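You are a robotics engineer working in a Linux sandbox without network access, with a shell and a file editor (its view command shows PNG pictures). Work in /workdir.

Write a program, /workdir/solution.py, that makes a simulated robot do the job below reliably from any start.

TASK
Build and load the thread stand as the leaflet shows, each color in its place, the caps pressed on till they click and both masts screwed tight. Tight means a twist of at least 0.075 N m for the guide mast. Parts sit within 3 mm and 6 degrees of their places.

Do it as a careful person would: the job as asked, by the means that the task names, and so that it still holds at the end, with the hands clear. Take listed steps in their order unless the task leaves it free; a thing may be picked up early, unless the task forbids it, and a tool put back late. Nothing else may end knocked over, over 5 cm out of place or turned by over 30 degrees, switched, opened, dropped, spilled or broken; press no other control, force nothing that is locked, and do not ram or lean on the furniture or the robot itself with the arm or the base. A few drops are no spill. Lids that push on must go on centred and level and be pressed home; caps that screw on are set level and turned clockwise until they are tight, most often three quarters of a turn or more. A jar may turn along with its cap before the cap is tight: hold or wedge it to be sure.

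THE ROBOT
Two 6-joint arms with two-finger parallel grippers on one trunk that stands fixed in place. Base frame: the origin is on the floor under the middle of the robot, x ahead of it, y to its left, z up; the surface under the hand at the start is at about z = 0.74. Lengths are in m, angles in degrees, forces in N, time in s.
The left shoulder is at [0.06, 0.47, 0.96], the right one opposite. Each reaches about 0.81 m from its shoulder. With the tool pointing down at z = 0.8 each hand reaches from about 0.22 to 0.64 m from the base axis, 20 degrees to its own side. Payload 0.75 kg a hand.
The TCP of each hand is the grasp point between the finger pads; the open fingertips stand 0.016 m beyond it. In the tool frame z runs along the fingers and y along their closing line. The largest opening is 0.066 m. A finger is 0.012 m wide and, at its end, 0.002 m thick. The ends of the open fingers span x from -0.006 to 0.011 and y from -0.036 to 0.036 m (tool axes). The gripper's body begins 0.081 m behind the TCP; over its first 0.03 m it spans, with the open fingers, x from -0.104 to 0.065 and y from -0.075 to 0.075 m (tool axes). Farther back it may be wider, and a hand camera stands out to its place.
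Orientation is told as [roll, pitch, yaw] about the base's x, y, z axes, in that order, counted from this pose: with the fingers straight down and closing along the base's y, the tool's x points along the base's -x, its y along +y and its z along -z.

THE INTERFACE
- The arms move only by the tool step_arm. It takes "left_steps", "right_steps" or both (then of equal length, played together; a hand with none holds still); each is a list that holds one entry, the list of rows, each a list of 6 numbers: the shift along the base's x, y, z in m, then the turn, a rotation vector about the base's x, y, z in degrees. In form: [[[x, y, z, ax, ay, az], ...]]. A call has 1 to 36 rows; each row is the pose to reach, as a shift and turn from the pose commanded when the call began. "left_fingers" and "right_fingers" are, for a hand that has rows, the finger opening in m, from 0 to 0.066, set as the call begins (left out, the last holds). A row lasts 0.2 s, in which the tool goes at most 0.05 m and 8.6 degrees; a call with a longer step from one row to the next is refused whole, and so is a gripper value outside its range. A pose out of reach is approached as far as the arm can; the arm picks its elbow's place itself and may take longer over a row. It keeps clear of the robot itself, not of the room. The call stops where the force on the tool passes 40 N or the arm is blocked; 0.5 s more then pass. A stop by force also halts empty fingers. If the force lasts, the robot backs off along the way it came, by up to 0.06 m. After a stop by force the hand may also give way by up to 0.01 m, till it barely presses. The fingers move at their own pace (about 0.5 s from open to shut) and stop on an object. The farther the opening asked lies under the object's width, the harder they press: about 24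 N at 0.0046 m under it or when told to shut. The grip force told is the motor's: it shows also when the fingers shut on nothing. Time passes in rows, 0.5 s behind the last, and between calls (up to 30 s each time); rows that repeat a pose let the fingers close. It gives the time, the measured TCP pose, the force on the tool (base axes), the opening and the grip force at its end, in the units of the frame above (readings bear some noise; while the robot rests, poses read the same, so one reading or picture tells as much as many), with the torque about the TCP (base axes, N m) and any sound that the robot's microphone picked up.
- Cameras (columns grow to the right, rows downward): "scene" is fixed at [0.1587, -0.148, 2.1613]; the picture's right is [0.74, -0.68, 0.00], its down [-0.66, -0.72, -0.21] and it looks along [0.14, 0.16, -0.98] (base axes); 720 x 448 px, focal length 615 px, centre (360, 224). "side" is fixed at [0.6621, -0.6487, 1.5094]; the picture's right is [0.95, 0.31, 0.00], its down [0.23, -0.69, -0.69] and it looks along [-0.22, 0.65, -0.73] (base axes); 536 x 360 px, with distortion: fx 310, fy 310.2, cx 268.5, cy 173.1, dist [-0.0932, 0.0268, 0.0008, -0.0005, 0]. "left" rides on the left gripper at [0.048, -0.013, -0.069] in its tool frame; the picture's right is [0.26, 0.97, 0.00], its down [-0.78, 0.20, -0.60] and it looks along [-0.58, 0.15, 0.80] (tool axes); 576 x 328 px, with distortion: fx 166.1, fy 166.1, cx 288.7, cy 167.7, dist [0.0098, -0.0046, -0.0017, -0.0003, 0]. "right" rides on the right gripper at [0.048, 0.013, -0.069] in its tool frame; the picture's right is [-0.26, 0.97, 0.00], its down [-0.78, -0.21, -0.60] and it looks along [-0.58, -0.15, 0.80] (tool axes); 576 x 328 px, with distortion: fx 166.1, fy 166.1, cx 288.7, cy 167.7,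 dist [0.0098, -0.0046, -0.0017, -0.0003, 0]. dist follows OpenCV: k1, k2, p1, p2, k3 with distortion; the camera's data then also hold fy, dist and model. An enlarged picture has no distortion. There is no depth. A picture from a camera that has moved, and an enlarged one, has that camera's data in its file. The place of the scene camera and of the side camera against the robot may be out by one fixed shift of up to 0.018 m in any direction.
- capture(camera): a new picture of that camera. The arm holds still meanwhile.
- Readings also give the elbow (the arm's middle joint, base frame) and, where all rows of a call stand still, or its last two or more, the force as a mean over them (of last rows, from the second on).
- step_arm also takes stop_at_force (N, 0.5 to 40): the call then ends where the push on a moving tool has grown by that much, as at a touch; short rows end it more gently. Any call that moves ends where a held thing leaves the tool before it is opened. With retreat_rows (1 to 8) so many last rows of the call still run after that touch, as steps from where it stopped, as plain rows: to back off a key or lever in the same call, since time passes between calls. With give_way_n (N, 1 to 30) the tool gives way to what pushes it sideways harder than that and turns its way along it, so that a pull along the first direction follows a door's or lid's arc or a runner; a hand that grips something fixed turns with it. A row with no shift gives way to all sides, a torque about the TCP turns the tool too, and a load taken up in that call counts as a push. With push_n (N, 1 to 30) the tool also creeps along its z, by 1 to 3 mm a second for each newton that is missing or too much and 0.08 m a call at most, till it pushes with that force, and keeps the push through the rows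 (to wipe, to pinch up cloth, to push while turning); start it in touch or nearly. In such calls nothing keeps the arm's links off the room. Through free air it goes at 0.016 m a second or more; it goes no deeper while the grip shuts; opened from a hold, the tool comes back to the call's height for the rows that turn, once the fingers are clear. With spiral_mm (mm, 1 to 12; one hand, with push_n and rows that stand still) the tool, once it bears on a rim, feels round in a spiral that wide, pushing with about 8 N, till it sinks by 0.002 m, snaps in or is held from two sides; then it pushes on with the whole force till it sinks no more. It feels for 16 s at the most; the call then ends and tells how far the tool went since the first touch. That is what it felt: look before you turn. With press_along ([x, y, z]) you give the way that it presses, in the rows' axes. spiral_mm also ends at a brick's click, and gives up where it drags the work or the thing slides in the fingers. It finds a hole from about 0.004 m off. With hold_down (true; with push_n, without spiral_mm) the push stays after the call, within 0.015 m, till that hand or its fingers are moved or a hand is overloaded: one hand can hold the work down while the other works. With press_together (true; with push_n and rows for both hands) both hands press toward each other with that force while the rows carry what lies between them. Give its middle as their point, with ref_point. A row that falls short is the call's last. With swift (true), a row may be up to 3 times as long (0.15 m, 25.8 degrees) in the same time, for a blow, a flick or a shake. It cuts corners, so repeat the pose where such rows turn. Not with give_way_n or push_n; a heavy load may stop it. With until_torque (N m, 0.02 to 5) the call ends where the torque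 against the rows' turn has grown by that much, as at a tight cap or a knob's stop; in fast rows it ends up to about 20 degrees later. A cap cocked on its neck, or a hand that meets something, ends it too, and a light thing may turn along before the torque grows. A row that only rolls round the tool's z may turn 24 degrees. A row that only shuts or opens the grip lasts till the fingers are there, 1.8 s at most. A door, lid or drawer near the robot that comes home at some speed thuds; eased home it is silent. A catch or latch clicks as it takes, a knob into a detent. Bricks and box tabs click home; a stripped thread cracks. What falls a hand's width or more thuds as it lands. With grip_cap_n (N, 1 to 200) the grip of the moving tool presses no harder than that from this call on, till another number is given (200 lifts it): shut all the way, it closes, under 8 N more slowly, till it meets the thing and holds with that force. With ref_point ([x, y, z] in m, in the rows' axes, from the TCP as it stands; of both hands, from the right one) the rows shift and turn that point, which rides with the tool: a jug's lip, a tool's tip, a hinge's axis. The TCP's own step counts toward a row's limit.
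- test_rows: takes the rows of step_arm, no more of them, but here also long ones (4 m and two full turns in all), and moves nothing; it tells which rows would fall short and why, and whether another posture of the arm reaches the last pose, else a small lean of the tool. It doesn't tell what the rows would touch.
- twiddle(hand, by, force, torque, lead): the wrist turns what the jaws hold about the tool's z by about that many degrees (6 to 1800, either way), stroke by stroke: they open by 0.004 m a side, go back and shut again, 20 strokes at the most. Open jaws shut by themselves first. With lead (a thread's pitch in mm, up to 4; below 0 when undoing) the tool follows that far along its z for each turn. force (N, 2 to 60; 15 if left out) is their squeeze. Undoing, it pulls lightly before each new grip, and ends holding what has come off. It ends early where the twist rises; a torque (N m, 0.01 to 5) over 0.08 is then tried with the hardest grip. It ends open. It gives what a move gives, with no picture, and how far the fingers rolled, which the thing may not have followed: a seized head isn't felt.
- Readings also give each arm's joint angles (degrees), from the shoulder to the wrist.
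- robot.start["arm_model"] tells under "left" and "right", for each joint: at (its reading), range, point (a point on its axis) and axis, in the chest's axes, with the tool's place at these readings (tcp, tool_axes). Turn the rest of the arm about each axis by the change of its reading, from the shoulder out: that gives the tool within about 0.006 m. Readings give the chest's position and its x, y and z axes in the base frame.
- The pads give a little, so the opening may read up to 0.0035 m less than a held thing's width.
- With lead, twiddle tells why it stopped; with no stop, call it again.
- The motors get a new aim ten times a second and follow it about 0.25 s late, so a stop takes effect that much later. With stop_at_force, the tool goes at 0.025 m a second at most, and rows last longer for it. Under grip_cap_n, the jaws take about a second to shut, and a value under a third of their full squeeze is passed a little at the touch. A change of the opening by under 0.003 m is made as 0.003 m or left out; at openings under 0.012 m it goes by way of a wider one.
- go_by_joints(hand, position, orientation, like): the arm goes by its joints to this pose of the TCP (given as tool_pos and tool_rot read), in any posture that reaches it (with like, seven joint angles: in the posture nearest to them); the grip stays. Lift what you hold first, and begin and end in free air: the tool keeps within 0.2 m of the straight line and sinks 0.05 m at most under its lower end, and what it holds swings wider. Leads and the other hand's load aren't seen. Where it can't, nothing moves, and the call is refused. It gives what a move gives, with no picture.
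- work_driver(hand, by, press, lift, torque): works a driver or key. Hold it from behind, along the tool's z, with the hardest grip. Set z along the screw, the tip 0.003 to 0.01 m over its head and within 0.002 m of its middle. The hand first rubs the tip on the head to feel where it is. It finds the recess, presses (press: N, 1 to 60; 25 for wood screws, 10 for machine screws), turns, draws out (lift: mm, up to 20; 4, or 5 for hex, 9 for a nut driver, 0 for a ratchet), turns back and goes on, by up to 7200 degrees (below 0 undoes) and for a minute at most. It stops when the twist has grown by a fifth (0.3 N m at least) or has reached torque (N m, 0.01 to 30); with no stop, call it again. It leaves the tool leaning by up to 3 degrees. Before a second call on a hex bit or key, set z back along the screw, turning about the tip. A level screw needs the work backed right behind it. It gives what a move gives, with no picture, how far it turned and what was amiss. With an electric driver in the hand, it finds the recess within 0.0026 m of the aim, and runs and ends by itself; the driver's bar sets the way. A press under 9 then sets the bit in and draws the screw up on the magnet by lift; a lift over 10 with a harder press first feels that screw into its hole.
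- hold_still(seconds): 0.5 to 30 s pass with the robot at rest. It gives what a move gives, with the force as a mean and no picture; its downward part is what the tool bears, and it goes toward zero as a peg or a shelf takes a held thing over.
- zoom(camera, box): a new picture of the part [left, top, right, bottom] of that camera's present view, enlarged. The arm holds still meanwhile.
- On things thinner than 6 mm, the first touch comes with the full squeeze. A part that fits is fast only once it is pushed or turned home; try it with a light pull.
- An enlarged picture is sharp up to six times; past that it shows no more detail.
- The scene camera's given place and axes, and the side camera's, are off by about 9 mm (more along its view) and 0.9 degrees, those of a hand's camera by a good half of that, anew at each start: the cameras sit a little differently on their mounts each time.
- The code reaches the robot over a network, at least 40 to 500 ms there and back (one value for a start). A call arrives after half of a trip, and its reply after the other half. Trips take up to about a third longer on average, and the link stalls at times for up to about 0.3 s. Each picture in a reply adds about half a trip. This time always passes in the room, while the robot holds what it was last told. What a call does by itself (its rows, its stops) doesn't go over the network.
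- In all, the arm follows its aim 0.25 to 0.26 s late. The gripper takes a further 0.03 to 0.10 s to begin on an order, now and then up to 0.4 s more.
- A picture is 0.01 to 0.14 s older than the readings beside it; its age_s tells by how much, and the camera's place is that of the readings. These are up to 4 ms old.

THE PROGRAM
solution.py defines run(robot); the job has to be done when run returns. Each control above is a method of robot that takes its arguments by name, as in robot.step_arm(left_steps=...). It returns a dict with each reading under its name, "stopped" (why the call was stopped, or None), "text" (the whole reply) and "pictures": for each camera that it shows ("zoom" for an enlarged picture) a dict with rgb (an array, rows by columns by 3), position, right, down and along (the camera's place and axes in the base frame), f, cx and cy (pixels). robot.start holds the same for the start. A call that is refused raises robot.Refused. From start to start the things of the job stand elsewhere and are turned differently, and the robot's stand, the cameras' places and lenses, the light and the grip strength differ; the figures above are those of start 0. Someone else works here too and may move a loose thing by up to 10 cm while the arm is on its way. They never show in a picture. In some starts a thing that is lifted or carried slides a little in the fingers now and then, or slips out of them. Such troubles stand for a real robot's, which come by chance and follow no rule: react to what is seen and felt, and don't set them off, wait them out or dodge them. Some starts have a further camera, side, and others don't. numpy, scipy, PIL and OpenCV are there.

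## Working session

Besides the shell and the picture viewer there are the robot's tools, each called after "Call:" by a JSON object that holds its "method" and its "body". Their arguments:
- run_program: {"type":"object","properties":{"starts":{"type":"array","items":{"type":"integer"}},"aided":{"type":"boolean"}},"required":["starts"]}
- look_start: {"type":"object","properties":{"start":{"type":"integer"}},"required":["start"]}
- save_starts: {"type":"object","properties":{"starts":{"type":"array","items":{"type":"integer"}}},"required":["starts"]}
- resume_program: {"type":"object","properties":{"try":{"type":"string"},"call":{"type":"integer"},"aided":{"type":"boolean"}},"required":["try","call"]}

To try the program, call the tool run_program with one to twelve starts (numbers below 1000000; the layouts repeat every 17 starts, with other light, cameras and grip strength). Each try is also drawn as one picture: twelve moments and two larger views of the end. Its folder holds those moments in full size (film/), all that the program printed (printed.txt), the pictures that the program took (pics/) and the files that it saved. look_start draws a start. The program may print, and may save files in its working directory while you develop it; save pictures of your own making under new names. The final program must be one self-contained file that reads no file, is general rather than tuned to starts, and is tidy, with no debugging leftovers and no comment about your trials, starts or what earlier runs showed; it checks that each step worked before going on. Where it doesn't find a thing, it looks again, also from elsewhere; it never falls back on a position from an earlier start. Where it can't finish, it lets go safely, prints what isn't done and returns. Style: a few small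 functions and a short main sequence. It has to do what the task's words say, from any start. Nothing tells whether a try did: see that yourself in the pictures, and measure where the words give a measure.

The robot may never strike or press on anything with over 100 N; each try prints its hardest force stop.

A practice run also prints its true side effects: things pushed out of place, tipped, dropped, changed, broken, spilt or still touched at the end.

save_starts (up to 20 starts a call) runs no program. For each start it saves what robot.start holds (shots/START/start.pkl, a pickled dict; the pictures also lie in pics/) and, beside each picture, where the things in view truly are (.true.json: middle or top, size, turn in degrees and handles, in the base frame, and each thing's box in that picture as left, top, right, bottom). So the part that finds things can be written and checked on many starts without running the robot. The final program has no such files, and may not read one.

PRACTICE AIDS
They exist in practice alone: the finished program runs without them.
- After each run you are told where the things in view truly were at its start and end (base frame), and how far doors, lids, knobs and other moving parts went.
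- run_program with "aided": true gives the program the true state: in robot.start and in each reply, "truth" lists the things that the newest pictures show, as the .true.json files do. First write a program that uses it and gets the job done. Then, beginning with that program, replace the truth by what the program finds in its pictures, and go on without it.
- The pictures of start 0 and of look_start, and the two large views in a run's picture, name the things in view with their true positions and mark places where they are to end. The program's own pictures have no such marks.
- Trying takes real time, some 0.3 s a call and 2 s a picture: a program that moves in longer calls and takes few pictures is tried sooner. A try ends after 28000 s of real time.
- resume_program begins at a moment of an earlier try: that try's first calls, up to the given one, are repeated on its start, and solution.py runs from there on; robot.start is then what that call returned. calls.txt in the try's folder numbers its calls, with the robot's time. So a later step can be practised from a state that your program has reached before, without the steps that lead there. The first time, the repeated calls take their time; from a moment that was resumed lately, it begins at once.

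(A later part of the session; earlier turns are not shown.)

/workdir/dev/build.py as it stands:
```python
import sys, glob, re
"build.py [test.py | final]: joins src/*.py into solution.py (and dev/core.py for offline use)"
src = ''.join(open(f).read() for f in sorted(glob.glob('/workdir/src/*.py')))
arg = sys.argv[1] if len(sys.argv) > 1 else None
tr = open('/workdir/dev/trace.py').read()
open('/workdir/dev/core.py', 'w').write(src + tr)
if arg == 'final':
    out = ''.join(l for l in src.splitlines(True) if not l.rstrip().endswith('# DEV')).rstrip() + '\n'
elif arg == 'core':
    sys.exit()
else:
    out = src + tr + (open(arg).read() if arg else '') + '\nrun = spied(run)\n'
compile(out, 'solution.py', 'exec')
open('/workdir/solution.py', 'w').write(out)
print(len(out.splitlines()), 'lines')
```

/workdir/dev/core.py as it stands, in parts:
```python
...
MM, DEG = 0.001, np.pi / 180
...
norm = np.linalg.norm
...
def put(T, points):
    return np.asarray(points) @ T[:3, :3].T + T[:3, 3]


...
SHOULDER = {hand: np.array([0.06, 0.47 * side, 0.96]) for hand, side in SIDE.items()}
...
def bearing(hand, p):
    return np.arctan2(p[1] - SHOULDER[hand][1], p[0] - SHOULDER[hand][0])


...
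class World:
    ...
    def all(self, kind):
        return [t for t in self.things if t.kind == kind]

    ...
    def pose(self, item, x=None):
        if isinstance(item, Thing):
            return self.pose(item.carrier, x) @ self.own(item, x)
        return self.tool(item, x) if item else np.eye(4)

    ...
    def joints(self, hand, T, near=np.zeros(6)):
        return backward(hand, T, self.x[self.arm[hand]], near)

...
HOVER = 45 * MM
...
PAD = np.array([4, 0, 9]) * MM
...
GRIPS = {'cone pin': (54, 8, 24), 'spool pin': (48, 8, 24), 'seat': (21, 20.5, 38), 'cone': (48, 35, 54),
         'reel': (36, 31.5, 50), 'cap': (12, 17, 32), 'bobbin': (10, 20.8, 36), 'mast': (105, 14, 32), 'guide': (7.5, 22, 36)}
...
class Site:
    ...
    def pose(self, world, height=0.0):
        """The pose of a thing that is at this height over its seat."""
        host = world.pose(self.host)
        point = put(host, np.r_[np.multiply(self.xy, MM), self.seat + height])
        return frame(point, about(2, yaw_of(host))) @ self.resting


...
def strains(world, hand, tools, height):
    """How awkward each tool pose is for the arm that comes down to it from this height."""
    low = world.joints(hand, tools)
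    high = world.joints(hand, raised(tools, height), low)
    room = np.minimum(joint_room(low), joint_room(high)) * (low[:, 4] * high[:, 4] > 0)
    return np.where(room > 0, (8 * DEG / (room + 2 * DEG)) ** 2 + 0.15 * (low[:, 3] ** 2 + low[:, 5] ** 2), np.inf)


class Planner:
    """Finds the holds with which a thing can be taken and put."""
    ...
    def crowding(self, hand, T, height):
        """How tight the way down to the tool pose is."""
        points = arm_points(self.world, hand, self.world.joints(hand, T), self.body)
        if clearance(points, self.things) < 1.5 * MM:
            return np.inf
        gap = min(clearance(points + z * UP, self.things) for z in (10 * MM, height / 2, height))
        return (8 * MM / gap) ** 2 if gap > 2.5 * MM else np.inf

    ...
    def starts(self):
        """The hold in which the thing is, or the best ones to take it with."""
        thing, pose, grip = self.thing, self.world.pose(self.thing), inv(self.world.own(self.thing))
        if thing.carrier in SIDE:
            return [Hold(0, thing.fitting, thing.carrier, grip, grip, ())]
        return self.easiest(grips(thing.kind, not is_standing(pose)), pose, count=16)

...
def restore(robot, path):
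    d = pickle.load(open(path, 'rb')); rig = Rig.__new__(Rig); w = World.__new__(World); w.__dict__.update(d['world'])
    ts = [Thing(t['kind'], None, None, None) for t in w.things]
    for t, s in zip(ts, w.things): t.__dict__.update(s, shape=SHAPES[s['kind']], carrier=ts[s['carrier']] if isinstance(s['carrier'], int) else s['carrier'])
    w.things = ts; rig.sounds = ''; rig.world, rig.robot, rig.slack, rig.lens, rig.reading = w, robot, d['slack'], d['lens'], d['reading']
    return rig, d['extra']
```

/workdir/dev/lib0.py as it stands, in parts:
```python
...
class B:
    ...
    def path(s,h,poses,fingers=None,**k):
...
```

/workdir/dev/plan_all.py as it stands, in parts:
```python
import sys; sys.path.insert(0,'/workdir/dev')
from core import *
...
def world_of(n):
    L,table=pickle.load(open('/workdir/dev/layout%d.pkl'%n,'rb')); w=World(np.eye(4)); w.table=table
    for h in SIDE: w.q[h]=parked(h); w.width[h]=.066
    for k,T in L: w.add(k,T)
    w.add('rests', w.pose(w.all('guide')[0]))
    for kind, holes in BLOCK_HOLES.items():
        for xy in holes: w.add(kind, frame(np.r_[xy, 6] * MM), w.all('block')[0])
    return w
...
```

```bash
cd /workdir && sed -n '/CK masts/,$p' runs/039_start98/trace.txt | cut -c1-150 | grep -v "see.*\(cone\|seat\|reel\|cap\|pin\|bobbin\|block\|guide\)" | head -120
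```

```text
CK masts call 459
#459 == leg mast right cost 1.8 stop  t767
   see 354 #461 r mast n126 sh 0.70 sur 0.4 d[0.1 0.4 -1.2] r[0.1 -0.1 0.0]
   see 355 #463 r mast n110 sh 0.66 sur 0.8 d[0.6 -0.2 -0.1] r[-0.0 -0.0 0.0]
#464 at [1.0 2.3 -2.0]
#465 grip mast 13.0
   rethink mast d[25.7 -1.4 4.7] r[-0.5 -7.5 -1.9] sh 0.72 -> 0.67 merit x1.08
   see 356 #467 r mast n110 sh 0.72 sur 1.0 d[0.8 -0.6 0.6] r[-0.3 0.2 1.0]
#467 == leg mast right cost 0.7 stop held t781
#469 swung right [0.0 -0.0 -0.1 -0.7 -0.6 0.8]
   see 357 #471 r mast n111 sh 0.86 sur 1.1 d[0.9 0.1 -0.2] r[0.1 -0.5 -0.6]
   see 358 #473 r mast n111 sh 0.86 sur 0.7 d[0.7 0.0 -0.0] r[0.0 -0.3 -0.0]
#473 over [-0.6 -1.5 6.9]
#474 read [0.5 0.2 -0.7] [-4.0 -9.0 4.3]
   see 359 #475 r mast n111 sh 0.86 sur 0.5 d[0.5 0.0 0.0] r[0.0 -0.2 0.1]
#475 seen [0.5 0.3 -0.7] entry 0
   see 360 #478 r mast n106 sh 0.95 sur 0.3 d[1.0 0.1 -0.0] r[-0.1 -0.2 0.0]
#478 left mast [0.6 1.0 -0.7] tilt [-0.1 -0.1]
#478 == leg mast left cost 0.3 goal  t806
#480 swung right [0.1 -0.4 0.3 -0.7 0.4 0.8]
   see 361 #483 l mast n183 sh 0.83 sur 0.4 d[-1.3 0.3 0.2] r[0.0 0.1 -0.0]
   see 362 #485 l mast n154 sh 0.77 sur 0.6 d[-0.6 0.1 -0.0] r[0.1 0.1 -0.0]
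#486 at [0.0 0.1 0.1]
#487 grip mast 12.7
   see 363 #489 l mast n128 sh 0.84 sur 0.8 d[-0.1 -1.0 0.1] r[-0.8 0.1 0.1]
#489 == leg mast left cost 0.1 goal held t827
   see 364 #491 l base n76 sh 0.85 sur 0.3 d[0.5 0.1 0.1] r[-0.1 -0.0 -0.1]
   see 365 #492 l base n52 sh 0.69 sur 0.6 d[0.1 -0.0 0.1] r[-0.0 0.0 0.0]
   see 366 #492 l mast n122 sh 0.91 sur 0.6 d[-0.0 -0.1 0.1] r[-0.2 0.0 1.2]
   see 367 #494 l base n68 sh 0.87 sur 0.2 d[0.1 0.5 0.0] r[-0.0 -0.0 0.1]
   see 368 #495 l base n45 sh 0.71 sur 0.7 d[0.1 -0.1 0.0] r[-0.0 0.0 0.0]
   see 369 #495 l mast n122 sh 0.90 sur 0.5 d[0.0 -0.0 0.0] r[-0.2 0.0 1.1]
#495 over [-0.7 -0.2 23.4]
#496 read [-1.1 0.4 4.5] [2.8 -2.9 6.2]
   see 370 #497 l base n74 sh 0.89 sur 0.3 d[0.1 0.2 -0.2] r[0.0 -0.0 -0.1]
   see 371 #498 l base n48 sh 0.67 sur 0.4 d[-0.0 0.0 0.0] r[0.0 -0.0 -0.0]
   see 372 #498 l mast n124 sh 0.86 sur 1.7 d[-0.2 -1.2 -0.0] r[-0.3 0.0 0.8]
#498 seen [-0.9 0.2 4.6] entry 14
   see 373 #502 l base n13 sh 1.00 sur 0.1 d[0.2 0.1 0.0] r[0.0 -0.0 -0.2]
   see 374 #502 l mast n141 sh 0.85 sur 1.3 d[-0.1 -0.9 -0.3] r[-0.0 0.3 -0.2]
#505 stroke 200 gap [-0.8 0.1 4.5] base [518.7 -14.4]
   see 375 #508 l base n13 sh 1.00 sur 0.1 d[0.0 -0.4 -0.0] r[0.0 -0.0 0.0]
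   see 376 #508 l mast n133 sh 0.84 sur 1.2 d[0.1 -0.9 -0.7] r[-0.1 -0.3 -0.1]
#511 stroke 334 gap [-0.6 -0.0 4.3] base [519.0 -14.8]
   see 377 #514 l base n12 sh 1.00 sur 0.2 d[0.3 -0.6 0.0] r[-0.0 -0.0 -0.2]
   see 378 #514 l mast n140 sh 0.85 sur 0.9 d[0.0 -0.7 -0.8] r[0.1 0.2 -0.1]
#517 stroke 467 gap [-0.6 -0.1 4.0] base [519.8 -15.2]
   see 379 #520 l base n11 sh 1.00 sur 0.1 d[0.3 0.1 0.0] r[0.0 -0.0 -0.1]
   see 380 #520 l mast n140 sh 0.78 sur 0.8 d[0.1 -0.5 -0.9] r[-0.0 -0.1 -0.1]
#523 stroke 594 gap [-0.5 -0.1 3.7] base [520.4 -15.2]
   see 381 #526 l base n13 sh 1.00 sur 1.2 d[5.6 0.4 0.2] r[-0.0 -0.1 0.1]
   see 382 #526 l mast n140 sh 0.87 sur 6.3 d[-0.6 4.8 -1.8] r[0.2 -0.2 0.6] MOVED 18
Trying again, as the mast is not on its stud.
   see 383 #536 s base n240 sh 0.65 sur 1.5 d[-4.6 0.4 -0.0] r[-0.0 -0.2 -0.0]
   see 386 #536 s mast n129 sh 0.67 sur 0.6 d[-2.0 1.3 0.3] r[0.0 0.0 -0.0]
   see 387 #538 r base n135 sh 0.86 sur 0.5 d[-0.1 -0.2 0.0] r[-0.1 -0.0 0.1]
   see 388 #541 l mast n159 sh 0.82 sur 0.6 d[0.3 0.1 -1.1] r[0.2 -0.2 -0.0]
#541 == leg mast left cost 0.3 goal  t939
   see 389 #543 l mast n181 sh 0.87 sur 0.1 d[-0.0 0.1 -0.0] r[-0.1 0.0 -0.0]
   see 390 #545 l mast n154 sh 0.81 sur 0.5 d[0.1 -0.4 -0.0] r[0.2 -0.1 -0.0]
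#546 at [0.3 0.4 0.4]
#547 grip mast 12.7
   see 391 #551 l base n11 sh 1.00 sur 0.2 d[-0.8 -0.0 -0.0] r[-0.0 0.0 0.0]
   see 392 #551 l mast n142 sh 0.83 sur 0.4 d[-0.5 -0.1 -0.5] r[0.2 0.4 0.1]
#554 stroke 184 gap [-0.3 -0.2 3.0] base [519.2 -16.3]
   see 393 #557 l base n13 sh 1.00 sur 0.1 d[-0.1 -0.5 -0.0] r[-0.0 0.0 0.0]
   see 394 #557 l mast n136 sh 0.85 sur 0.6 d[0.3 -0.2 -0.9] r[0.2 0.4 0.0]
#560 stroke 324 gap [-0.3 -0.2 2.6] base [519.7 -16.4]
   see 395 #563 l base n11 sh 1.00 sur 0.1 d[-0.4 0.0 -0.0] r[-0.0 0.0 -0.1]
   see 396 #563 l mast n142 sh 0.84 sur 0.3 d[0.1 -0.2 -0.5] r[0.0 -0.1 0.0]
#566 stroke 450 gap [-0.2 -0.2 2.3] base [519.7 -16.4]
   see 397 #569 l base n11 sh 1.00 sur 0.1 d[-0.2 0.0 -0.0] r[0.0 0.0 0.1]
   see 398 #569 l mast n140 sh 0.80 sur 0.3 d[0.0 0.0 -0.6] r[0.1 0.0 0.0]
#572 stroke 575 gap [-0.2 -0.2 1.9] base [519.7 -16.3]
   see 399 #575 l base n14 sh 1.00 sur 0.1 d[-0.6 0.1 -0.0] r[0.0 0.0 0.1]
   see 400 #575 l mast n140 sh 0.84 sur 0.4 d[-0.0 -0.0 -0.6] r[0.1 0.3 -0.0]
#578 stroke 708 gap [-0.2 -0.2 1.5] base [519.3 -16.1]
   see 401 #581 l base n13 sh 1.00 sur 0.2 d[-0.1 0.7 0.0] r[0.0 -0.0 0.3]
   see 402 #581 l mast n143 sh 0.81 sur 0.2 d[-0.0 0.0 -0.5] r[-0.0 0.0 -0.0]
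#584 stroke 848 gap [-0.2 -0.3 1.2] base [519.1 -15.6]
   see 403 #587 l base n13 sh 1.00 sur 0.1 d[0.2 0.1 0.0] r[0.0 -0.0 0.1]
   see 404 #587 l mast n139 sh 0.81 sur 0.5 d[0.1 -0.2 -0.9] r[-0.1 -0.2 0.0]
#590 stroke 981 gap [-0.1 -0.3 0.7] base [519.4 -15.6]
   see 405 #593 l base n13 sh 1.00 sur 0.1 d[0.0 -0.2 -0.0] r[0.0 -0.0 0.1]
   see 406 #593 l mast n136 sh 0.83 sur 0.4 d[0.0 -0.1 -0.5] r[0.2 0.3 0.0]
#596 stroke 1115 gap [-0.1 -0.3 0.4] base [519.6 -15.7]
   see 407 #599 l base n13 sh 0.95 sur 1.5 d[7.0 0.0 0.2] r[-0.0 -0.1 -0.1]
   see 408 #599 l mast n128 sh 0.86 sur 7.7 d[-0.9 6.0 -1.2] r[0.2 -0.2 0.6] MOVED 24
Trying again, as the mast is not on its stud.
   see 409 #609 s base n240 sh 0.64 sur 1.5 d[-5.0 0.5 0.1] r[-0.0 -0.1 0.0] MOVED 6
   see 412 #609 s mast n129 sh 0.67 sur 0.5 d[-1.6 1.0 0.1] r[0.0 0.0 -0.0]
   see 413 #611 r base n131 sh 0.84 sur 0.5 d[-0.4 -0.2 0.2] r[-0.1 0.0 0.0]
   see 414 #614 l mast n158 sh 0.82 sur 0.6 d[0.6 -0.1 -0.3] r[0.1 -0.6 -0.0]
#614 == leg mast left cost 0.3 goal  t1091
   see 415 #616 l mast n181 sh 0.87 sur 0.2 d[0.1 -0.1 -0.3] r[-0.2 -0.0 -0.0]
   see 416 #618 l mast n152 sh 0.81 sur 0.3 d[0.2 0.1 0.3] r[0.2 -0.1 0.0]
#619 at [0.2 -0.7 -0.0]
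#620 grip mast 12.7
   see 417 #624 l base n14 sh 1.00 sur 0.1 d[-0.5 -0.1 -0.0] r[-0.0 0.0 -0.0]
   see 418 #624 l mast n137 sh 0.81 sur 0.5 d[0.3 -0.3 -0.3] r[0.2 0.5 -0.0]
#627 stroke 199 gap [-0.5 -0.7 0.7] base [519.7 -15.7]
   see 419 #630 l base n14 sh 0.95 sur 1.5 d[6.7 0.5 0.2] r[0.0 -0.1 0.1]
   see 420 #630 l mast n130 sh 0.86 sur 7.5 d[-0.5 6.2 -1.5] r[0.1 -0.2 1.2] MOVED 19
Trying again, as the mast is not on its stud.
   see 421 #640 s base n240 sh 0.66 sur 1.5 d[-5.0 0.5 0.4] r[-0.0 -0.2 0.1] MOVED 6
   see 424 #640 s mast n129 sh 0.66 sur 0.6 d[-1.8 1.2 0.2] r[0.0 0.0 -0.0]
   see 425 #642 r base n137 sh 0.86 sur 0.5 d[-0.4 -0.2 -0.0] r[-0.1 0.1 0.0]
   see 426 #645 l mast n159 sh 0.82 sur 0.9 d[1.1 -0.0 -0.4] r[0.1 -0.6 -0.1]
#645 == leg mast left cost 0.3 goal  t1147
   see 427 #647 l mast n182 sh 0.90 sur 0.3 d[0.1 -0.3 -0.1] r[-0.1 -0.0 -0.1]
   see 428 #649 l mast n153 sh 0.80 sur 0.6 d[0.5 0.2 -0.1] r[0.3 -0.0 0.1]
#650 at [-0.2 -0.5 -0.6]
#651 grip mast 12.7
   see 429 #655 l base n13 sh 1.00 sur 0.1 d[-0.5 -0.0 -0.0] r[0.0 0.0 -0.1]
   see 430 #655 l mast n140 sh 0.83 sur 0.3 d[-0.3 -0.2 -0.2] r[0.0 0.4 0.0]
#658 stroke 211 gap [-0.2 -0.4 0.5] base [519.1 -15.5]
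   see 431 #661 l base n14 sh 1.00 sur 0.1 d[-0.0 -0.1 -0.0] r[-0.0 0.0 0.1]
   see 432 #661 l mast n141 sh 0.81 sur 0.1 d[0.1 -0.0 -0.1] r[0.0 0.0 0.0]
#664 stroke 353 gap [-0.2 -0.4 0.5] base [519.2 -15.5]
   see 433 #667 l base n14 sh 0.95 sur 1.6 d[7.2 -0.1 0.2] r[-0.0 -0.1 -0.1]
```

```bash
cd /workdir && cat src/40_vision.py; sed -n '/#847 twists/,$p' runs/039_start98/trace.txt | cut -c1-190 | head -70
```

```text
# ---------------------------------------------------------------- pictures

# A fitted pose: its twist from the expected one, the picture's information on it, the share of the outline that fits, its merit.
Fit = namedtuple('Fit', 'x information share merit')
NO_FIT = Fit(np.zeros(6), np.zeros((6, 6)), 0.0, 0.0)


def camera_pose(picture):
    U, _, V = np.linalg.svd(np.c_[picture['right'], picture['down'], picture['along']])
    return frame(picture['position'], U @ V)


def view_of(camera, picture):
    return View(camera, picture['rgb'], picture['f'], np.array([picture['cx'], picture['cy']]) - 0.5)


class View:
    """A picture without distortion; poses given to it are in the camera's frame."""

    def __init__(self, camera, rgb, f, centre):
        self.camera, self.rgb, self.f, self.centre = camera, rgb, f, centre
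        self.size, self.tensors = np.array(rgb.shape[1::-1]), {}

    @cached_property
    def lab(self):
        return cv2.cvtColor(self.rgb.astype(np.float32) / 255, cv2.COLOR_RGB2Lab)

    def around(self, points):
        """The part of the view that shows these points."""
        uv = self.pixels(points)
        low, high = np.clip(uv.min(0) - 50, 0, self.size - 9).astype(int), np.maximum(uv.max(0) + 50, 9).astype(int)
        return View(self.camera, self.rgb[low[1]:high[1], low[0]:high[0]], self.f, self.centre - low)

    def pixels(self, points):
        return self.centre + self.f * points[..., :2] / np.maximum(points[..., 2:], 1e-3)

    def shows(self, uv):
        return (uv > 3).all(-1) & (uv < self.size - 4).all(-1)

    def hue(self):
        """Colour, whatever the light's strength."""
        lab = cv2.GaussianBlur(self.lab, (0, 0), 0.8)
        return lab[..., 1:] / (lab[..., :1] + 16)

    def contrast(self, uv, normals, blur):
        """The step in colour across the normals at the pixels uv (n, k, 2)."""
        if blur not in self.tensors:
            self.tensors[blur] = edge_tensor(self.lab, blur)
        return across(cv2.remap(self.tensors[blur], uv.astype(np.float32), None, cv2.INTER_LINEAR), normals)

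    def outline(self, shape, C, hiders=(), gap=4):
        """The shape's visible edge points, with their pixels and normals."""
        eye = inv(C)[:3, 3]
        points, tangents = shape.edges(eye, gap * norm(eye - shape.middle) / self.f)
        seen = put(C, points)
        uv = self.pixels(seen)
        keep = (seen[:, 2] > 0.01) & self.shows(uv)
        for other, pose, grow in hiders:
            back = inv(pose)
            keep[keep] = ~other.hides(back[:3, 3], put(back, seen[keep]), grow)
        way = unit(self.pixels(put(C, points + 1e-4 * tangents)) - uv)
        return points[keep], uv[keep], np.c_[-way[:, 1], way[:, 0]][keep]

    def match(self, uv, normals, reach, blur):
        """The nearest clear edge along each normal, and a weight for it."""
        k = np.arange(-int(2 * reach) - 1, int(2 * reach) + 2) / 2
        e = self.contrast(uv[:, None] + k[:, None] * normals[:, None], normals[:, None], blur)
        inner = e[:, 1:-1]
        merit = np.minimum(inner, 10 + 0.2 * inner) * np.exp(-(k[1:-1] / reach) ** 2)
        merit *= (inner > e[:, :-2]) & (inner >= e[:, 2:])
        i, j = np.arange(len(uv)), merit.argmax(1) + 1
        a, b, c = e[i, j - 1], e[i, j], e[i, j + 1]
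        found = merit.max(1) > 0
        offset = np.where(found, k[j] + 0.25 * (a - c) / np.minimum(a - 2 * b + c, -1e-6), 0)
        return uv + offset[:, None] * normals, found * np.clip((b - 1.5) / 5, 0, 1)

    def slide(self, uv, normals, spread):
        """Merits and shifts of a whole outline whose place has this covariance in pixels."""
        reach = np.minimum(3.5 * np.sqrt(np.diag(spread)) + 2, 130)
        blur = 1.0 if reach.max() < 14 else 1.5 if reach.max() < 35 else 2.5
        shifts = np.stack(np.meshgrid(*[np.arange(-int(r / blur), int(r / blur) + 1) * blur for r in reach]), -1)
        flat, few = shifts.reshape(-1, 2), slice(None, None, 1 + len(uv) // 120)
        merit = np.minimum(self.contrast(uv[few, None] + flat, normals[few, None], blur), 10).mean(0)
        merit *= np.exp(-0.015 * (flat @ np.linalg.inv(spread + np.eye(2)) * flat).sum(1))
        merit = merit.reshape(shifts.shape[:2]).astype(np.float32)
        peaks = (merit == cv2.dilate(merit, np.ones((5, 5)))) & (merit >= 0.8 * merit.max())
        return zip(merit[peaks], shifts[peaks])


def edge_tensor(lab, blur):
    smooth = cv2.GaussianBlur(lab, (0, 0), blur) * np.float32([1, 1.5, 1.5]) * (blur / 13)
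    gx, gy = cv2.Scharr(smooth, -1, 1, 0), cv2.Scharr(smooth, -1, 0, 1)
    return np.dstack([(gx * gx).sum(2), (gx * gy).sum(2), (gy * gy).sum(2)])


def across(tensor, normals):
    (xx, xy, yy), (nx, ny) = np.moveaxis(tensor, -1, 0), np.moveaxis(normals, -1, 0)
    return np.sqrt(np.maximum(3 * (xx * nx * nx + 2 * xy * nx * ny + yy * ny * ny) - 2 * (xx + yy), 0))


def pixel_slopes(view, C, points):
    """How the points' pixels move with a small twist of their frame: (n, 2, 6)."""
    seen = put(C, points)
    moves = np.stack([np.broadcast_to(a, points.shape) for a in np.eye(3)] + [np.cross(a, points) for a in np.eye(3)], 1)
    moves = moves @ C[:3, :3].T
    slopes = (moves[..., :2] - moves[..., 2:] * (seen[:, :2] / seen[:, 2:])[:, None]) * view.f / seen[:, None, 2:]
    return slopes.transpose(0, 2, 1)


def merit_of(shares, shape, C):
    """Grows with the length of outline that fits, and shrinks with that which doesn't."""
    return (shares - 0.25).sum() * norm(put(C, shape.middle))


def glance(view, shape, C, hiders):
    """The merit of a pose that may be some pixels off."""
    _, uv, normals = view.outline(shape, C, hiders)
    if len(uv) < 12:
        return -np.inf
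    edge, weight = view.match(uv, normals, 5, 1.5)
    return merit_of(weight / (1 + (norm(edge - uv, axis=1) / 4) ** 2), shape, C)


def refine(view, shape, C, prior, x, hiders, reaches):
    """Pulls the pose C @ twist(x) onto the edges."""
    for reach in reaches:
        points, uv, normals = view.outline(shape, C @ twist(x), hiders)
        if len(points) < 12:
            return NO_FIT
        edge, weight = view.match(uv, normals, reach, 1.5 if reach > 4 else 1.0)
        J = (pixel_slopes(view, C @ twist(x), points) * normals[:, :, None]).sum(1)
        off, step = ((edge - uv) * normals).sum(1), np.zeros(6)
        for scale in (0.7, 0.4, 0.3, 0.3):
            w = weight / (1 + ((off - J @ step) / (scale * reach)) ** 2)
            H = J.T @ (J * w[:, None])
            step = np.linalg.solve(H + prior, J.T @ (w * off) - prior @ x)
        x = untwist(twist(x) @ twist(step))
    shares = weight * (abs(off - J @ step) < 1)
    return Fit(x, H, shares.mean(), max(merit_of(shares, shape, C @ twist(x)), 0) * np.exp(-0.015 * x @ prior @ x))


def fit(view, shape, C, spread, hiders=()):
    """Fits a shape that is expected at the pose C with this covariance; as refine, but searches first."""
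    points, uv, normals = view.outline(shape, C, hiders)
    if len(points) < 12:
        return NO_FIT
    slopes = pixel_slopes(view, C, points)
    J, prior = slopes.mean(0), np.linalg.inv(spread)
    gain = spread @ J.T @ np.linalg.inv(J @ spread @ J.T + 0.1 * np.eye(2))
    left = spread - gain @ J @ spread
    rest = np.sqrt(np.einsum('nai,ij,naj->n', slopes, left, slopes).mean())
    draws = np.random.default_rng(0).multivariate_normal(np.zeros(6), left, int(min(rest ** 2 / 2, 60)), check_valid='ignore')
    starts = [(np.inf, np.zeros(6))]
    for x in np.vstack([np.zeros(6), draws]):
        uv, normals = view.outline(shape, C @ twist(x), hiders)[1:]
        if len(uv) >= 12:
            starts += [(merit, x + gain @ shift) for merit, shift in view.slide(uv, normals, J @ spread @ J.T)]
    reaches = [r for r in (10, 7, 5) if r < 2.5 * rest] + [3, 2.5, 2, 2]
    fits = [refine(view, shape, C, prior, x, hiders, reaches)
            for _, x in sorted(starts, key=lambda s: -s[0])[:4 + len(draws) // 6]]
    return max(fits, key=lambda f: f.merit)

#847 twists [0.09, -0.04, 0.09, 0.19, 0.17] [0.01, 0.02, -0.04, -0.03, 0.02] 1576.4
   see 495 #850 l base n86 sh 0.90 sur 0.7 d[0.2 0.2 0.5] r[0.1 -0.0 0.1]
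   see 496 #851 l base n56 sh 0.82 sur 1.1 d[-0.1 0.4 0.3] r[0.0 0.0 0.1]
   see 497 #851 l mast n146 sh 0.83 sur 0.6 d[0.1 0.1 -0.3] r[0.8 -0.0 0.0]
#851 left mast [-0.0 0.1 -0.1] tilt [0.1 -0.1]
#851 == leg mast right cost 24.1 stop  t1580
   see 498 #854 r mast n189 sh 0.75 sur 1.6 d[-2.2 0.6 -0.0] r[-0.4 0.0 0.7]
   see 499 #856 r mast n138 sh 0.68 sur 1.5 d[-0.7 0.1 -0.1] r[-1.1 -0.0 0.0] MOVED 5
#857 at [-5.0 -0.7 -1.2]
#858 grip mast 11.8
#859 TEXT ['stopped in row 3 (right hand): the held thing left the tool; the commanded pose is now the measured one']
   drive #859 r t1601 slack [-0.16 -4.05  0.52 -6.46  1.86  6.56] err [ 0.01 -2.95  0.12 -6.26  1.61  6.36] F [6.6 0.8 -0.9] w 0.0 stopped in row 3 (right hand): the held thing left the tool
Trying again, as the right hand was stopped: stopped in row 3 (right hand): the held thing left the tool; the commanded pose is now the measured one.
   see 500 #871 s base n249 sh 0.71 sur 1.0 d[0.2 0.0 0.5] r[-0.1 -0.2 -0.1]
   see 501 #871 s guide n212 sh 0.81 sur 1.2 d[0.6 -0.9 -2.6] r[-0.1 -0.6 -0.0]
   see 502 #871 s block n155 sh 0.77 sur 1.3 d[0.5 -2.0 -3.7] r[0.0 0.1 0.0]
#871 scan mast |65,51,49,49,125,68,70,61,66
   see 503 #871 s mast n129 sh 0.78 sur 0.2 d[0.8 -0.1 0.0] r[-0.1 -0.1 -0.0]
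   see 504 #873 r base n133 sh 0.85 sur 0.7 d[-0.0 -0.3 -0.0] r[0.0 0.2 -0.1]
   see 505 #875 r mast n165 sh 0.81 sur 1.5 d[3.8 -3.0 1.1] r[-0.4 -0.7 0.0]
Trying again, as no hand can bring the mast to its place.
   see 506 #885 s base n249 sh 0.70 sur 0.9 d[-0.1 0.2 0.6] r[-0.1 -0.2 -0.1]
   see 507 #885 s guide n210 sh 0.85 sur 1.1 d[0.5 -0.8 -2.4] r[-0.1 -0.6 0.0]
   see 508 #885 s block n155 sh 0.78 sur 1.2 d[0.5 -1.9 -3.5] r[0.0 0.1 -0.0]
   see 509 #885 s mast n115 sh 0.78 sur 0.2 d[-0.5 0.3 0.1] r[-0.0 -0.0 0.0]
   see 510 #887 r base n138 sh 0.87 sur 0.5 d[-0.2 -0.8 -0.3] r[-0.1 0.1 -0.0]
   see 511 #889 r mast n168 sh 0.82 sur 0.5 d[-0.1 -0.6 1.0] r[0.1 -0.1 0.2]
Trying again, as no hand can bring the mast to its place.
   see 512 #899 s base n249 sh 0.71 sur 0.9 d[-0.0 0.1 0.4] r[-0.1 -0.1 -0.0]
   see 513 #899 s guide n208 sh 0.87 sur 1.2 d[0.5 -0.8 -2.4] r[-0.1 -0.5 0.0]
   see 514 #899 s block n155 sh 0.77 sur 1.1 d[0.5 -1.8 -3.4] r[0.0 0.1 -0.0]
   see 515 #899 s mast n115 sh 0.78 sur 0.2 d[-0.7 0.4 -0.1] r[-0.0 -0.0 -0.0]
   see 516 #901 r base n137 sh 0.86 sur 0.7 d[-0.5 -0.5 -0.2] r[-0.0 0.1 0.0]
   see 517 #903 r mast n167 sh 0.82 sur 0.7 d[-0.3 -0.4 1.0] r[0.0 -0.2 0.1]
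Trying again, as no hand can bring the mast to its place.
   see 518 #913 s base n249 sh 0.71 sur 0.9 d[-0.0 0.1 0.5] r[-0.1 -0.1 -0.0]
   see 519 #913 s guide n210 sh 0.88 sur 1.1 d[0.4 -0.8 -2.2] r[-0.1 -0.5 0.0]
   see 520 #913 s block n155 sh 0.77 sur 1.1 d[0.4 -1.7 -3.2] r[-0.0 0.1 -0.0]
   see 521 #913 s mast n114 sh 0.78 sur 0.2 d[-0.6 0.4 -0.0] r[-0.1 -0.0 -0.0]
   see 522 #915 r base n137 sh 0.86 sur 0.6 d[-0.2 -0.4 -0.2] r[-0.1 0.1 -0.0]
   see 523 #917 r mast n168 sh 0.81 sur 0.6 d[-0.1 -0.6 0.8] r[0.1 -0.1 0.1]
Trying again, as no hand can bring the mast to its place.
   see 524 #927 s base n249 sh 0.73 sur 0.9 d[-0.1 0.1 0.5] r[-0.1 -0.1 -0.0]
   see 525 #927 s guide n210 sh 0.92 sur 1.1 d[0.4 -0.7 -2.1] r[-0.1 -0.4 0.0]
   see 526 #927 s block n155 sh 0.77 sur 1.1 d[0.4 -1.7 -3.2] r[0.0 0.1 -0.0]
   see 527 #927 s mast n114 sh 0.78 sur 0.2 d[-0.7 0.4 -0.0] r[-0.0 -0.0 -0.0]
   see 528 #929 r base n138 sh 0.87 sur 0.6 d[-0.3 -0.3 -0.2] r[-0.0 0.1 0.0]
   see 529 #931 r mast n166 sh 0.82 sur 0.5 d[-0.3 -0.5 0.6] r[0.1 -0.1 0.2]
Trying again, as no hand can bring the mast to its place.
   see 530 #941 s base n249 sh 0.72 sur 0.9 d[-0.1 0.2 0.6] r[-0.1 -0.1 -0.0]
   see 531 #941 s guide n210 sh 0.93 sur 1.0 d[0.4 -0.7 -2.0] r[-0.1 -0.4 0.0]
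   see 532 #941 s block n155 sh 0.77 sur 1.1 d[0.4 -1.8 -3.3] r[-0.0 0.1 -0.0]
   see 533 #941 s mast n114 sh 0.79 sur 0.2 d[-0.7 0.4 -0.0] r[-0.1 -0.0 -0.0]
   see 534 #943 r base n137 sh 0.87 sur 0.8 d[-0.2 -0.4 -0.5] r[0.0 0.1 -0.0]
   see 535 #945 r mast n168 sh 0.83 sur 0.6 d[-0.5 -0.4 0.7] r[0.0 -0.1 0.1]
Giving up, as no hand can bring the mast to its place. Not in place: guide, mast.
```

View /workdir/runs/039_start98/film.png

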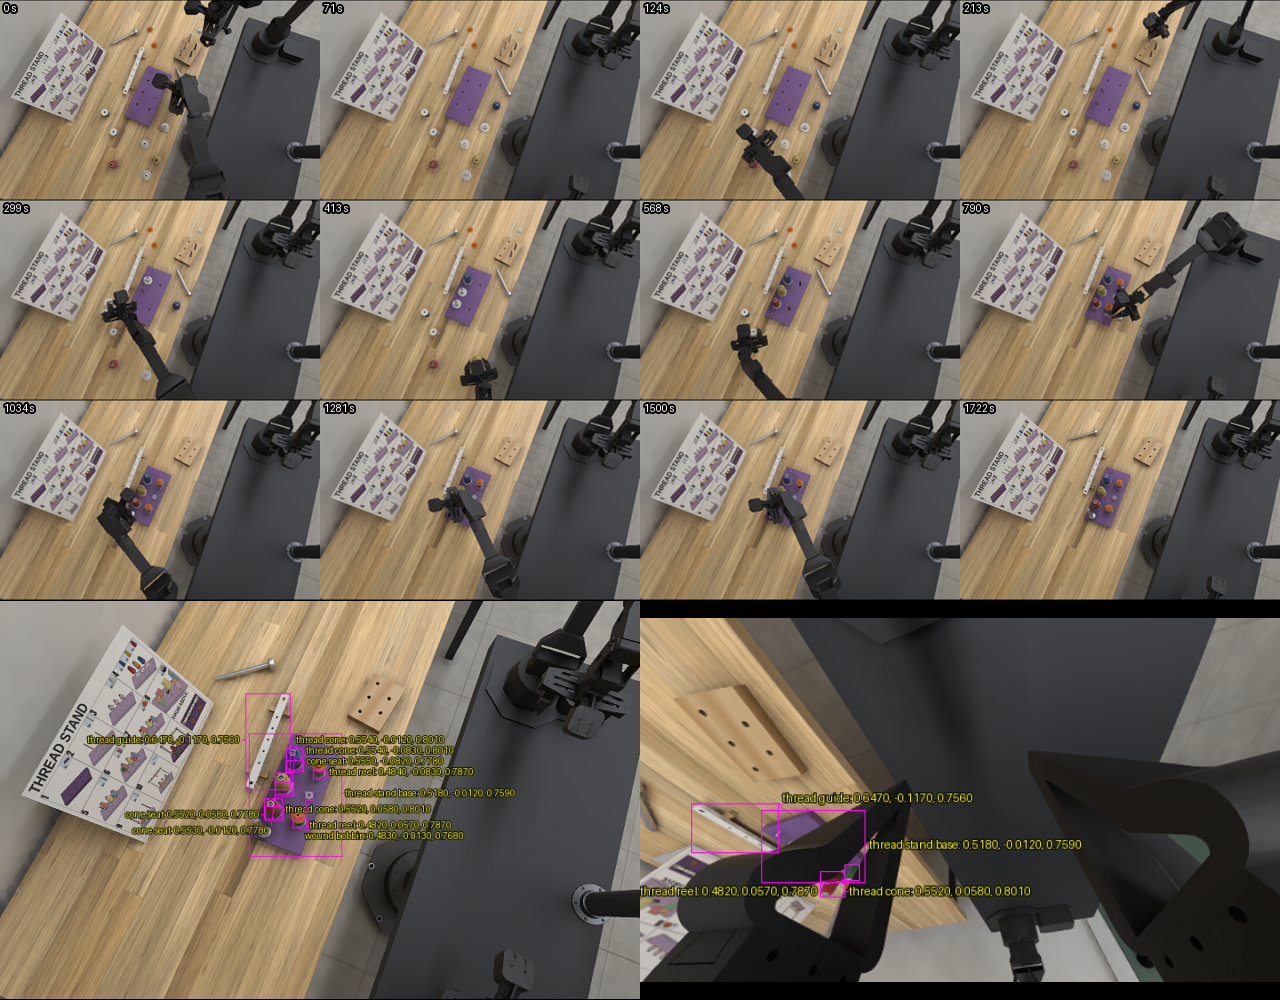

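```bash
cd /workdir && cat src/30_kinematics.py && cat dev/plan_all.py && cat > /tmp/p98.py <<'E'
import sys; sys.path.insert(0,'/workdir/dev')
from replay import *
rig,_=restore(None,'/workdir/runs/039_start98/ck_masts.pkl'); w=rig.world
for k in ('leaflet','mast','guide','base','block'):
    for t in w.all(k): print(k,np.round(w.pose(t)[:3,3],3),'z',np.round(w.pose(t)[:3,2],2),'x',np.round(w.pose(t)[:3,0],2))
m=max(w.all('mast'),key=lambda t:w.pose(t)[0,3]); P=Planner(w,m)
for h in P.starts():
    T=h.tools[0]; q=w.joints(h.hand,T)
    print(h.hand,'%.1f'%h.cost,'z',np.round(T[:3,2],2),'y',np.round(T[:3,1],2),'q',np.round(q/DEG),'pad',np.round(put(h.grip,PAD)/MM),'tilt %.0f'%(np.degrees(np.arccos(-h.grip[2,2]))),'crowd %.1f'%P.crowding(h.hand,T,HOVER),'strain',np.round(strains(w,h.hand,T[None],HOVER),1))
E
python /tmp/p98.py
```

```text
# ---------------------------------------------------------------- kinematics

SIDE = {'left': 1, 'right': -1}
OTHER = {'left': 'right', 'right': 'left'}
SHOULDER = {hand: np.array([0.06, 0.47 * side, 0.96]) for hand, side in SIDE.items()}
UPPER, FOREARM, WRIST = np.array([0.06, 0, 0.3]), 0.3, 0.1997
FLANGE = np.array([[0, 0, 1.0], [0, 1, 0], [-1, 0, 0]])
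DOWN = np.diag([-1.0, 1, -1])
LIMITS = np.array([[-170, 170], [-95, 65], [28, 165], [-150, 150], [-98, 118], [-168, 168]]) * DEG

# An arm's errors: joint zeros, their passing changes, the shoulder's place, link lengths, the camera's seat.
ZEROS, DRIFT, STAND, LINKS, SEAT = slice(0, 6), slice(6, 12), slice(12, 18), slice(18, 20), slice(20, 26)
DRIFT_SPREAD = np.array([0.04, 0.05, 0.06, 0.15, 0.15, 0.15]) * DEG
ARM_SPREAD = np.r_[np.array([1, 1, 1.2, 3, 3, 3]) * DEG, DRIFT_SPREAD, [8 * MM] * 3, [0.3 * DEG] * 3,
                   [1.5 * MM] * 2, [5 * MM] * 3, [0.4 * DEG] * 3]
NO_ERRORS = np.zeros(len(ARM_SPREAD))


def about(axis, angle):
    return turn(np.eye(3)[axis] * angle)


def links(hand, q, errors=NO_ERRORS):
    """Elbow, wrist and tool pose at the joint readings q."""
    q = q + errors[ZEROS] + errors[DRIFT]
    R = turn(errors[STAND][3:]) @ about(2, q[0]) @ about(1, q[1])
    elbow = SHOULDER[hand] + errors[STAND][:3] + R @ (UPPER + errors[LINKS][0] * UP)
    R = R @ about(1, q[2] - np.pi / 2)
    wrist = elbow + R[:, 0] * (FOREARM + errors[LINKS][1])
    R = R @ about(0, q[3]) @ about(1, q[4]) @ about(0, q[5]) @ FLANGE
    return elbow, wrist, frame(wrist + WRIST * R[:, 2], R)


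def forward(hand, q, errors=NO_ERRORS):
    return links(hand, q, errors)[2]


def backward(hand, T, errors=NO_ERRORS, near=np.zeros(6)):
    """The joint readings, nearest to near, for one or many tool poses; the arm is stretched if they are too far."""
    T = inv(frame(SHOULDER[hand] + errors[STAND][:3], turn(errors[STAND][3:]))) @ T
    x, y, z = (T[..., :3, 3] - WRIST * T[..., :3, 2]).T
    elbow, forearm = UPPER + errors[LINKS][0] * UP, FOREARM + errors[LINKS][1]
    upper, crank = norm(elbow), np.arctan2(elbow[0], elbow[2])
    bend = np.arccos(np.clip((x * x + y * y + z * z - upper ** 2 - forearm ** 2) / (2 * upper * forearm), -1, 0.972))
    waist = np.arctan2(y, x)
    lean = np.arctan2(np.hypot(x, y), z) - np.arctan2(forearm * np.sin(bend), upper + forearm * np.cos(bend))
    back = Rotation.from_euler('yz', np.array([lean + bend - np.pi / 2, waist]).T).inv().as_matrix()
    M = np.moveaxis(back @ T[..., :3, :3] @ FLANGE.T, (-2, -1), (0, 1))
    q = [waist, lean - crank, bend + crank, np.arctan2(M[1, 0], -M[2, 0]), np.arccos(np.clip(M[0, 0], -1, 1)),
         np.arctan2(M[0, 1], M[0, 2])]
    q = np.array(q).T
    q, flipped = [(v - errors[ZEROS] - errors[DRIFT] + np.pi) % (2 * np.pi) - np.pi
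                  for v in (q, q * [1, 1, 1, 1, -1, 1] + [0, 0, 0, np.pi, 0, np.pi])]
    return np.where((norm(q - near, axis=-1) <= norm(flipped - near, axis=-1))[..., None], q, flipped)


def joint_room(q):
    """How far the joints are from their limits, and the wrist from lying straight."""
    return np.minimum(np.minimum(q - LIMITS[:, 0], LIMITS[:, 1] - q).min(-1), abs(q[..., 4]) - 7 * DEG)


def leaning(heading, tilt):
    """The tool's axes when it leans by tilt from straight down toward the heading."""
    return about(2, heading) @ about(1, -tilt) @ DOWN


def bearing(hand, p):
    return np.arctan2(p[1] - SHOULDER[hand][1], p[0] - SHOULDER[hand][0])

import sys; sys.path.insert(0,'/workdir/dev')
from core import *
import itertools
def world_of(n):
    L,table=pickle.load(open('/workdir/dev/layout%d.pkl'%n,'rb')); w=World(np.eye(4)); w.table=table
    for h in SIDE: w.q[h]=parked(h); w.width[h]=.066
    for k,T in L: w.add(k,T)
    w.add('rests', w.pose(w.all('guide')[0]))
    for kind, holes in BLOCK_HOLES.items():
        for xy in holes: w.add(kind, frame(np.r_[xy, 6] * MM), w.all('block')[0])
    return w
def nearest(w,kind,s): return min([t for t in w.all(kind) if not t.done],key=lambda t:norm(offset(w,t,s)))
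def go(w,thing,site,out):
    for leg in range(3):
        t0=time.time()
        try: hold,stop=Planner(w,thing).next_leg(site)
        except Failed as e: out.append('**%s FAIL %s**'%(thing.kind,TR.get('why'))); break
        cost,hand,grip=hold.cost,hold.hand,hold.grip
        tilt=np.arctan2(grip[0,2],-grip[2,2])/DEG if thing.kind!='guide' else np.arccos(-grip[2,2])/DEG
        if thing.kind!='guide' and grip[1,1]*np.sign(grip[0,2])<0: tilt=-abs(tilt)
        p=put(grip,PAD)/MM
        if cost>7 or ("pin" in thing.kind and cost>2.5) or stop is not site or leg or thing.kind in('mast','guide'): out.append('%s%s%.0f'%(thing.kind[0]+thing.kind[-1] if leg==0 else '>',hand[0].upper(),tilt)+('@%.0f'%p[2] if thing.kind=='mast' else '@%.0f'%p[1] if thing.kind=='guide' else '')+':%.0f'%cost+('(%.0fs)'%(time.time()-t0) if time.time()-t0>3 else ''))
        w.reset(thing,hold.tools[-1]@inv(hold.grip)); roll=np.arcsin(hold.tools[0][2,1])/DEG
        if abs(roll)>3: out[-1:]=[''.join(out[-1:])+'r%.0f'%roll]
        if stop is site: break
    w.reset(thing,site.pose(w)); thing.done=True
if __name__=='__main__':
  for n in map(int,sys.argv[1:]):
    w=world_of(n); base=w.all('base')[0]; out=[]; t0=time.time()
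    def each(kind,sites):
        r=[]
        for s in sites: t=nearest(w,kind,s) if kind not in('cone','reel') else [t for t in w.all(kind) if not t.done][0]; go(w,t,s,out); r.append(t)
        return r
    far=lambda xys:sorted(xys,key=lambda xy:-put(w.pose(base),np.r_[xy,0]*MM)[1])
    pins=each('cone pin',[Site(base,xy,21,8) for xy in far(CONE_HOLES)])
    each('seat',[Site(p,(0,0),90,13) for p in pins[::-1]]); each('cone',[Site(p,(0,0),90,17) for p in pins[::-1]])
    pins=each('spool pin',[Site(base,xy,21,8) for xy in far(SPOOL_HOLES)])
    each('reel',[Site(p,(0,0),76,13) for p in pins[::-1]]); each('cap',[Site(p,(0,0),76,65) for p in pins])
    each('bobbin',[Site(base,BOBBIN_STUD,38,21,8)]); each('mast',[Site(base,xy,35,21) for xy in far(MAST_STUDS)])
    each('guide',[Site(base,(35,0),195,181)])
    print(n,'%.0fs'%(time.time()-t0),' '.join(out).replace(' >','>'),flush=True)
leaflet [0.8  0.06 0.74] z [0. 0. 1.] x [1.   0.02 0.  ]
mast [ 0.73 -0.34  0.75] z [ 0.61  0.79 -0.04] x [-0.03 -0.03 -1.  ]
mast [ 0.32 -0.09  0.76] z [ 0.71 -0.7  -0.05] x [-0.03  0.04 -1.  ]
guide [ 0.65 -0.11  0.75] z [-0.04 -0.    1.  ] x [1.   0.08 0.04]
base [ 0.52 -0.01  0.74] z [-0.  0.  1.] x [ 1.   -0.01  0.  ]
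block [ 0.42 -0.33  0.74] z [ 0. -0.  1.] x [ 0.99 -0.15 -0.  ]
```

```bash
cd /workdir && python dev/build.py core; cat > /tmp/ms.py <<'E'
import sys; sys.path.insert(0,'/workdir/dev')
from plan_all import *
for n in range(17):
    w=world_of(n); out=[]
    for m in w.all('mast'):
        T=w.pose(m); mid=put(T,[0,0,.087]); f=T[:3,3]; tip=put(T,[0,0,.174]); S=SHOULDER['right']
        st=Planner(w,m).starts()
        out.append('mid %s yaw %4.0f d foot %.2f tip %.2f rel %4.0f best %s n%d'%(np.round(mid[:2],2),np.degrees(np.arctan2(T[1,2],T[0,2])),norm((f-S)[:2]),norm((tip-S)[:2]),(np.degrees(np.arctan2(T[1,2],T[0,2])-bearing('right',mid))+180)%360-180,'%.1f'%st[0].cost if st else '-',len(st)))
    far=max((min(norm((w.pose(t)[:3,3]-S)[:2]) for S in SHOULDER.values()),t.kind) for t in w.things if t.kind in GRIPS and t.kind!='mast')
    print(n,' | '.join(out),'far %.2f %s'%far)
E
python /tmp/ms.py
```

```text
0 mid [ 0.34 -0.21] yaw  134 d foot 0.39 tip 0.39 rel   91 best 0.6 n16 | mid [ 0.38 -0.39] yaw  -39 d foot 0.29 tip 0.39 rel  -53 best 0.4 n16 far 0.72 guide
1 mid [ 0.36 -0.42] yaw  107 d foot 0.33 tip 0.31 rel   97 best 0.5 n16 | mid [ 0.65 -0.38] yaw -112 d foot 0.64 tip 0.55 rel -120 best 1.1 n16 far 0.74 cone
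2 mid [ 0.36 -0.07] yaw  -57 d foot 0.53 tip 0.47 rel -110 best 0.4 n16 | mid [ 0.52 -0.39] yaw  153 d foot 0.54 tip 0.40 rel  143 best 0.5 n16 far 0.71 guide
3 mid [ 0.69 -0.29] yaw -165 d foot 0.74 tip 0.57 rel  179 best 0.8 n16 | mid [ 0.55 -0.46] yaw   22 d foot 0.41 tip 0.57 rel   20 best 0.3 n16 far 0.72 guide
4 mid [ 0.59 -0.27] yaw   75 d foot 0.52 tip 0.62 rel   54 best 1.1 n16 | mid [ 0.33 -0.41] yaw  111 d foot 0.30 tip 0.27 rel   99 best 0.5 n16 far 0.72 guide
5 mid [ 0.59 -0.36] yaw  104 d foot 0.56 tip 0.55 rel   93 best 0.9 n16 | mid [ 0.35 -0.07] yaw  -77 d foot 0.56 tip 0.44 rel -132 best 0.5 n16 far 0.69 cone
6 mid [ 0.65 -0.36] yaw  -89 d foot 0.62 tip 0.59 rel -100 best 1.7 n16 | mid [ 0.27 -0.34] yaw  106 d foot 0.24 tip 0.28 rel   75 best 0.7 n16 far 0.74 cone
7 mid [ 0.36 -0.39] yaw -117 d foot 0.37 tip 0.26 rel -131 best 0.7 n16 | mid [ 0.6  -0.36] yaw -173 d foot 0.63 tip 0.46 rel  176 best 0.4 n16 far 0.73 guide
8 mid [ 0.64 -0.36] yaw -136 d foot 0.66 tip 0.52 rel -146 best 0.8 n16 | mid [ 0.46 -0.6 ] yaw   29 d foot 0.37 tip 0.49 rel   47 best 0.4 n16 far 0.70 cap
9 mid [ 0.53 -0.51] yaw   51 d foot 0.43 tip 0.53 rel   56 best 0.4 n16 | mid [ 0.63 -0.36] yaw -180 d foot 0.67 tip 0.50 rel  169 best 0.5 n16 far 0.67 guide
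10 mid [ 0.6  -0.23] yaw  118 d foot 0.61 tip 0.59 rel   94 best 1.6 n16 | mid [ 0.67 -0.22] yaw  -87 d foot 0.69 tip 0.64 rel -110 best 4.9 n16 far 0.69 guide
11 mid [ 0.37 -0.43] yaw  -22 d foot 0.24 tip 0.39 rel  -29 best 0.3 n16 | mid [ 0.64 -0.33] yaw  -20 d foot 0.53 tip 0.67 rel  -34 best 0.6 n16 far 0.70 guide
12 mid [ 0.36 -0.4 ] yaw   69 d foot 0.27 tip 0.36 rel   56 best 0.4 n16 | mid [ 0.68 -0.22] yaw   91 d foot 0.64 tip 0.70 rel   69 best 3.5 n16 far 0.71 guide
13 mid [ 0.38 -0.16] yaw  -45 d foot 0.46 tip 0.46 rel  -89 best 0.6 n16 | mid [ 0.78 -0.28] yaw   51 d foot 0.68 tip 0.82 rel   36 best 10.6 n6 far 0.70 reel
14 mid [ 0.37 -0.44] yaw   -8 d foot 0.23 tip 0.40 rel  -14 best 0.3 n16 | mid [ 0.54 -0.59] yaw   -3 d foot 0.41 tip 0.58 rel   11 best 0.3 n16 far 0.72 guide
15 mid [ 0.33 -0.2 ] yaw  125 d foot 0.38 tip 0.41 rel   80 best 0.5 n16 | mid [ 0.65 -0.22] yaw -164 d foot 0.72 tip 0.55 rel  173 best 1.0 n16 far 0.71 guide
16 mid [ 0.37 -0.35] yaw   -6 d foot 0.26 tip 0.41 rel  -27 best 0.3 n16 | mid [ 0.72 -0.4 ] yaw  -25 d foot 0.59 tip 0.74 rel  -31 best 1.2 n16 far 0.72 guide
```

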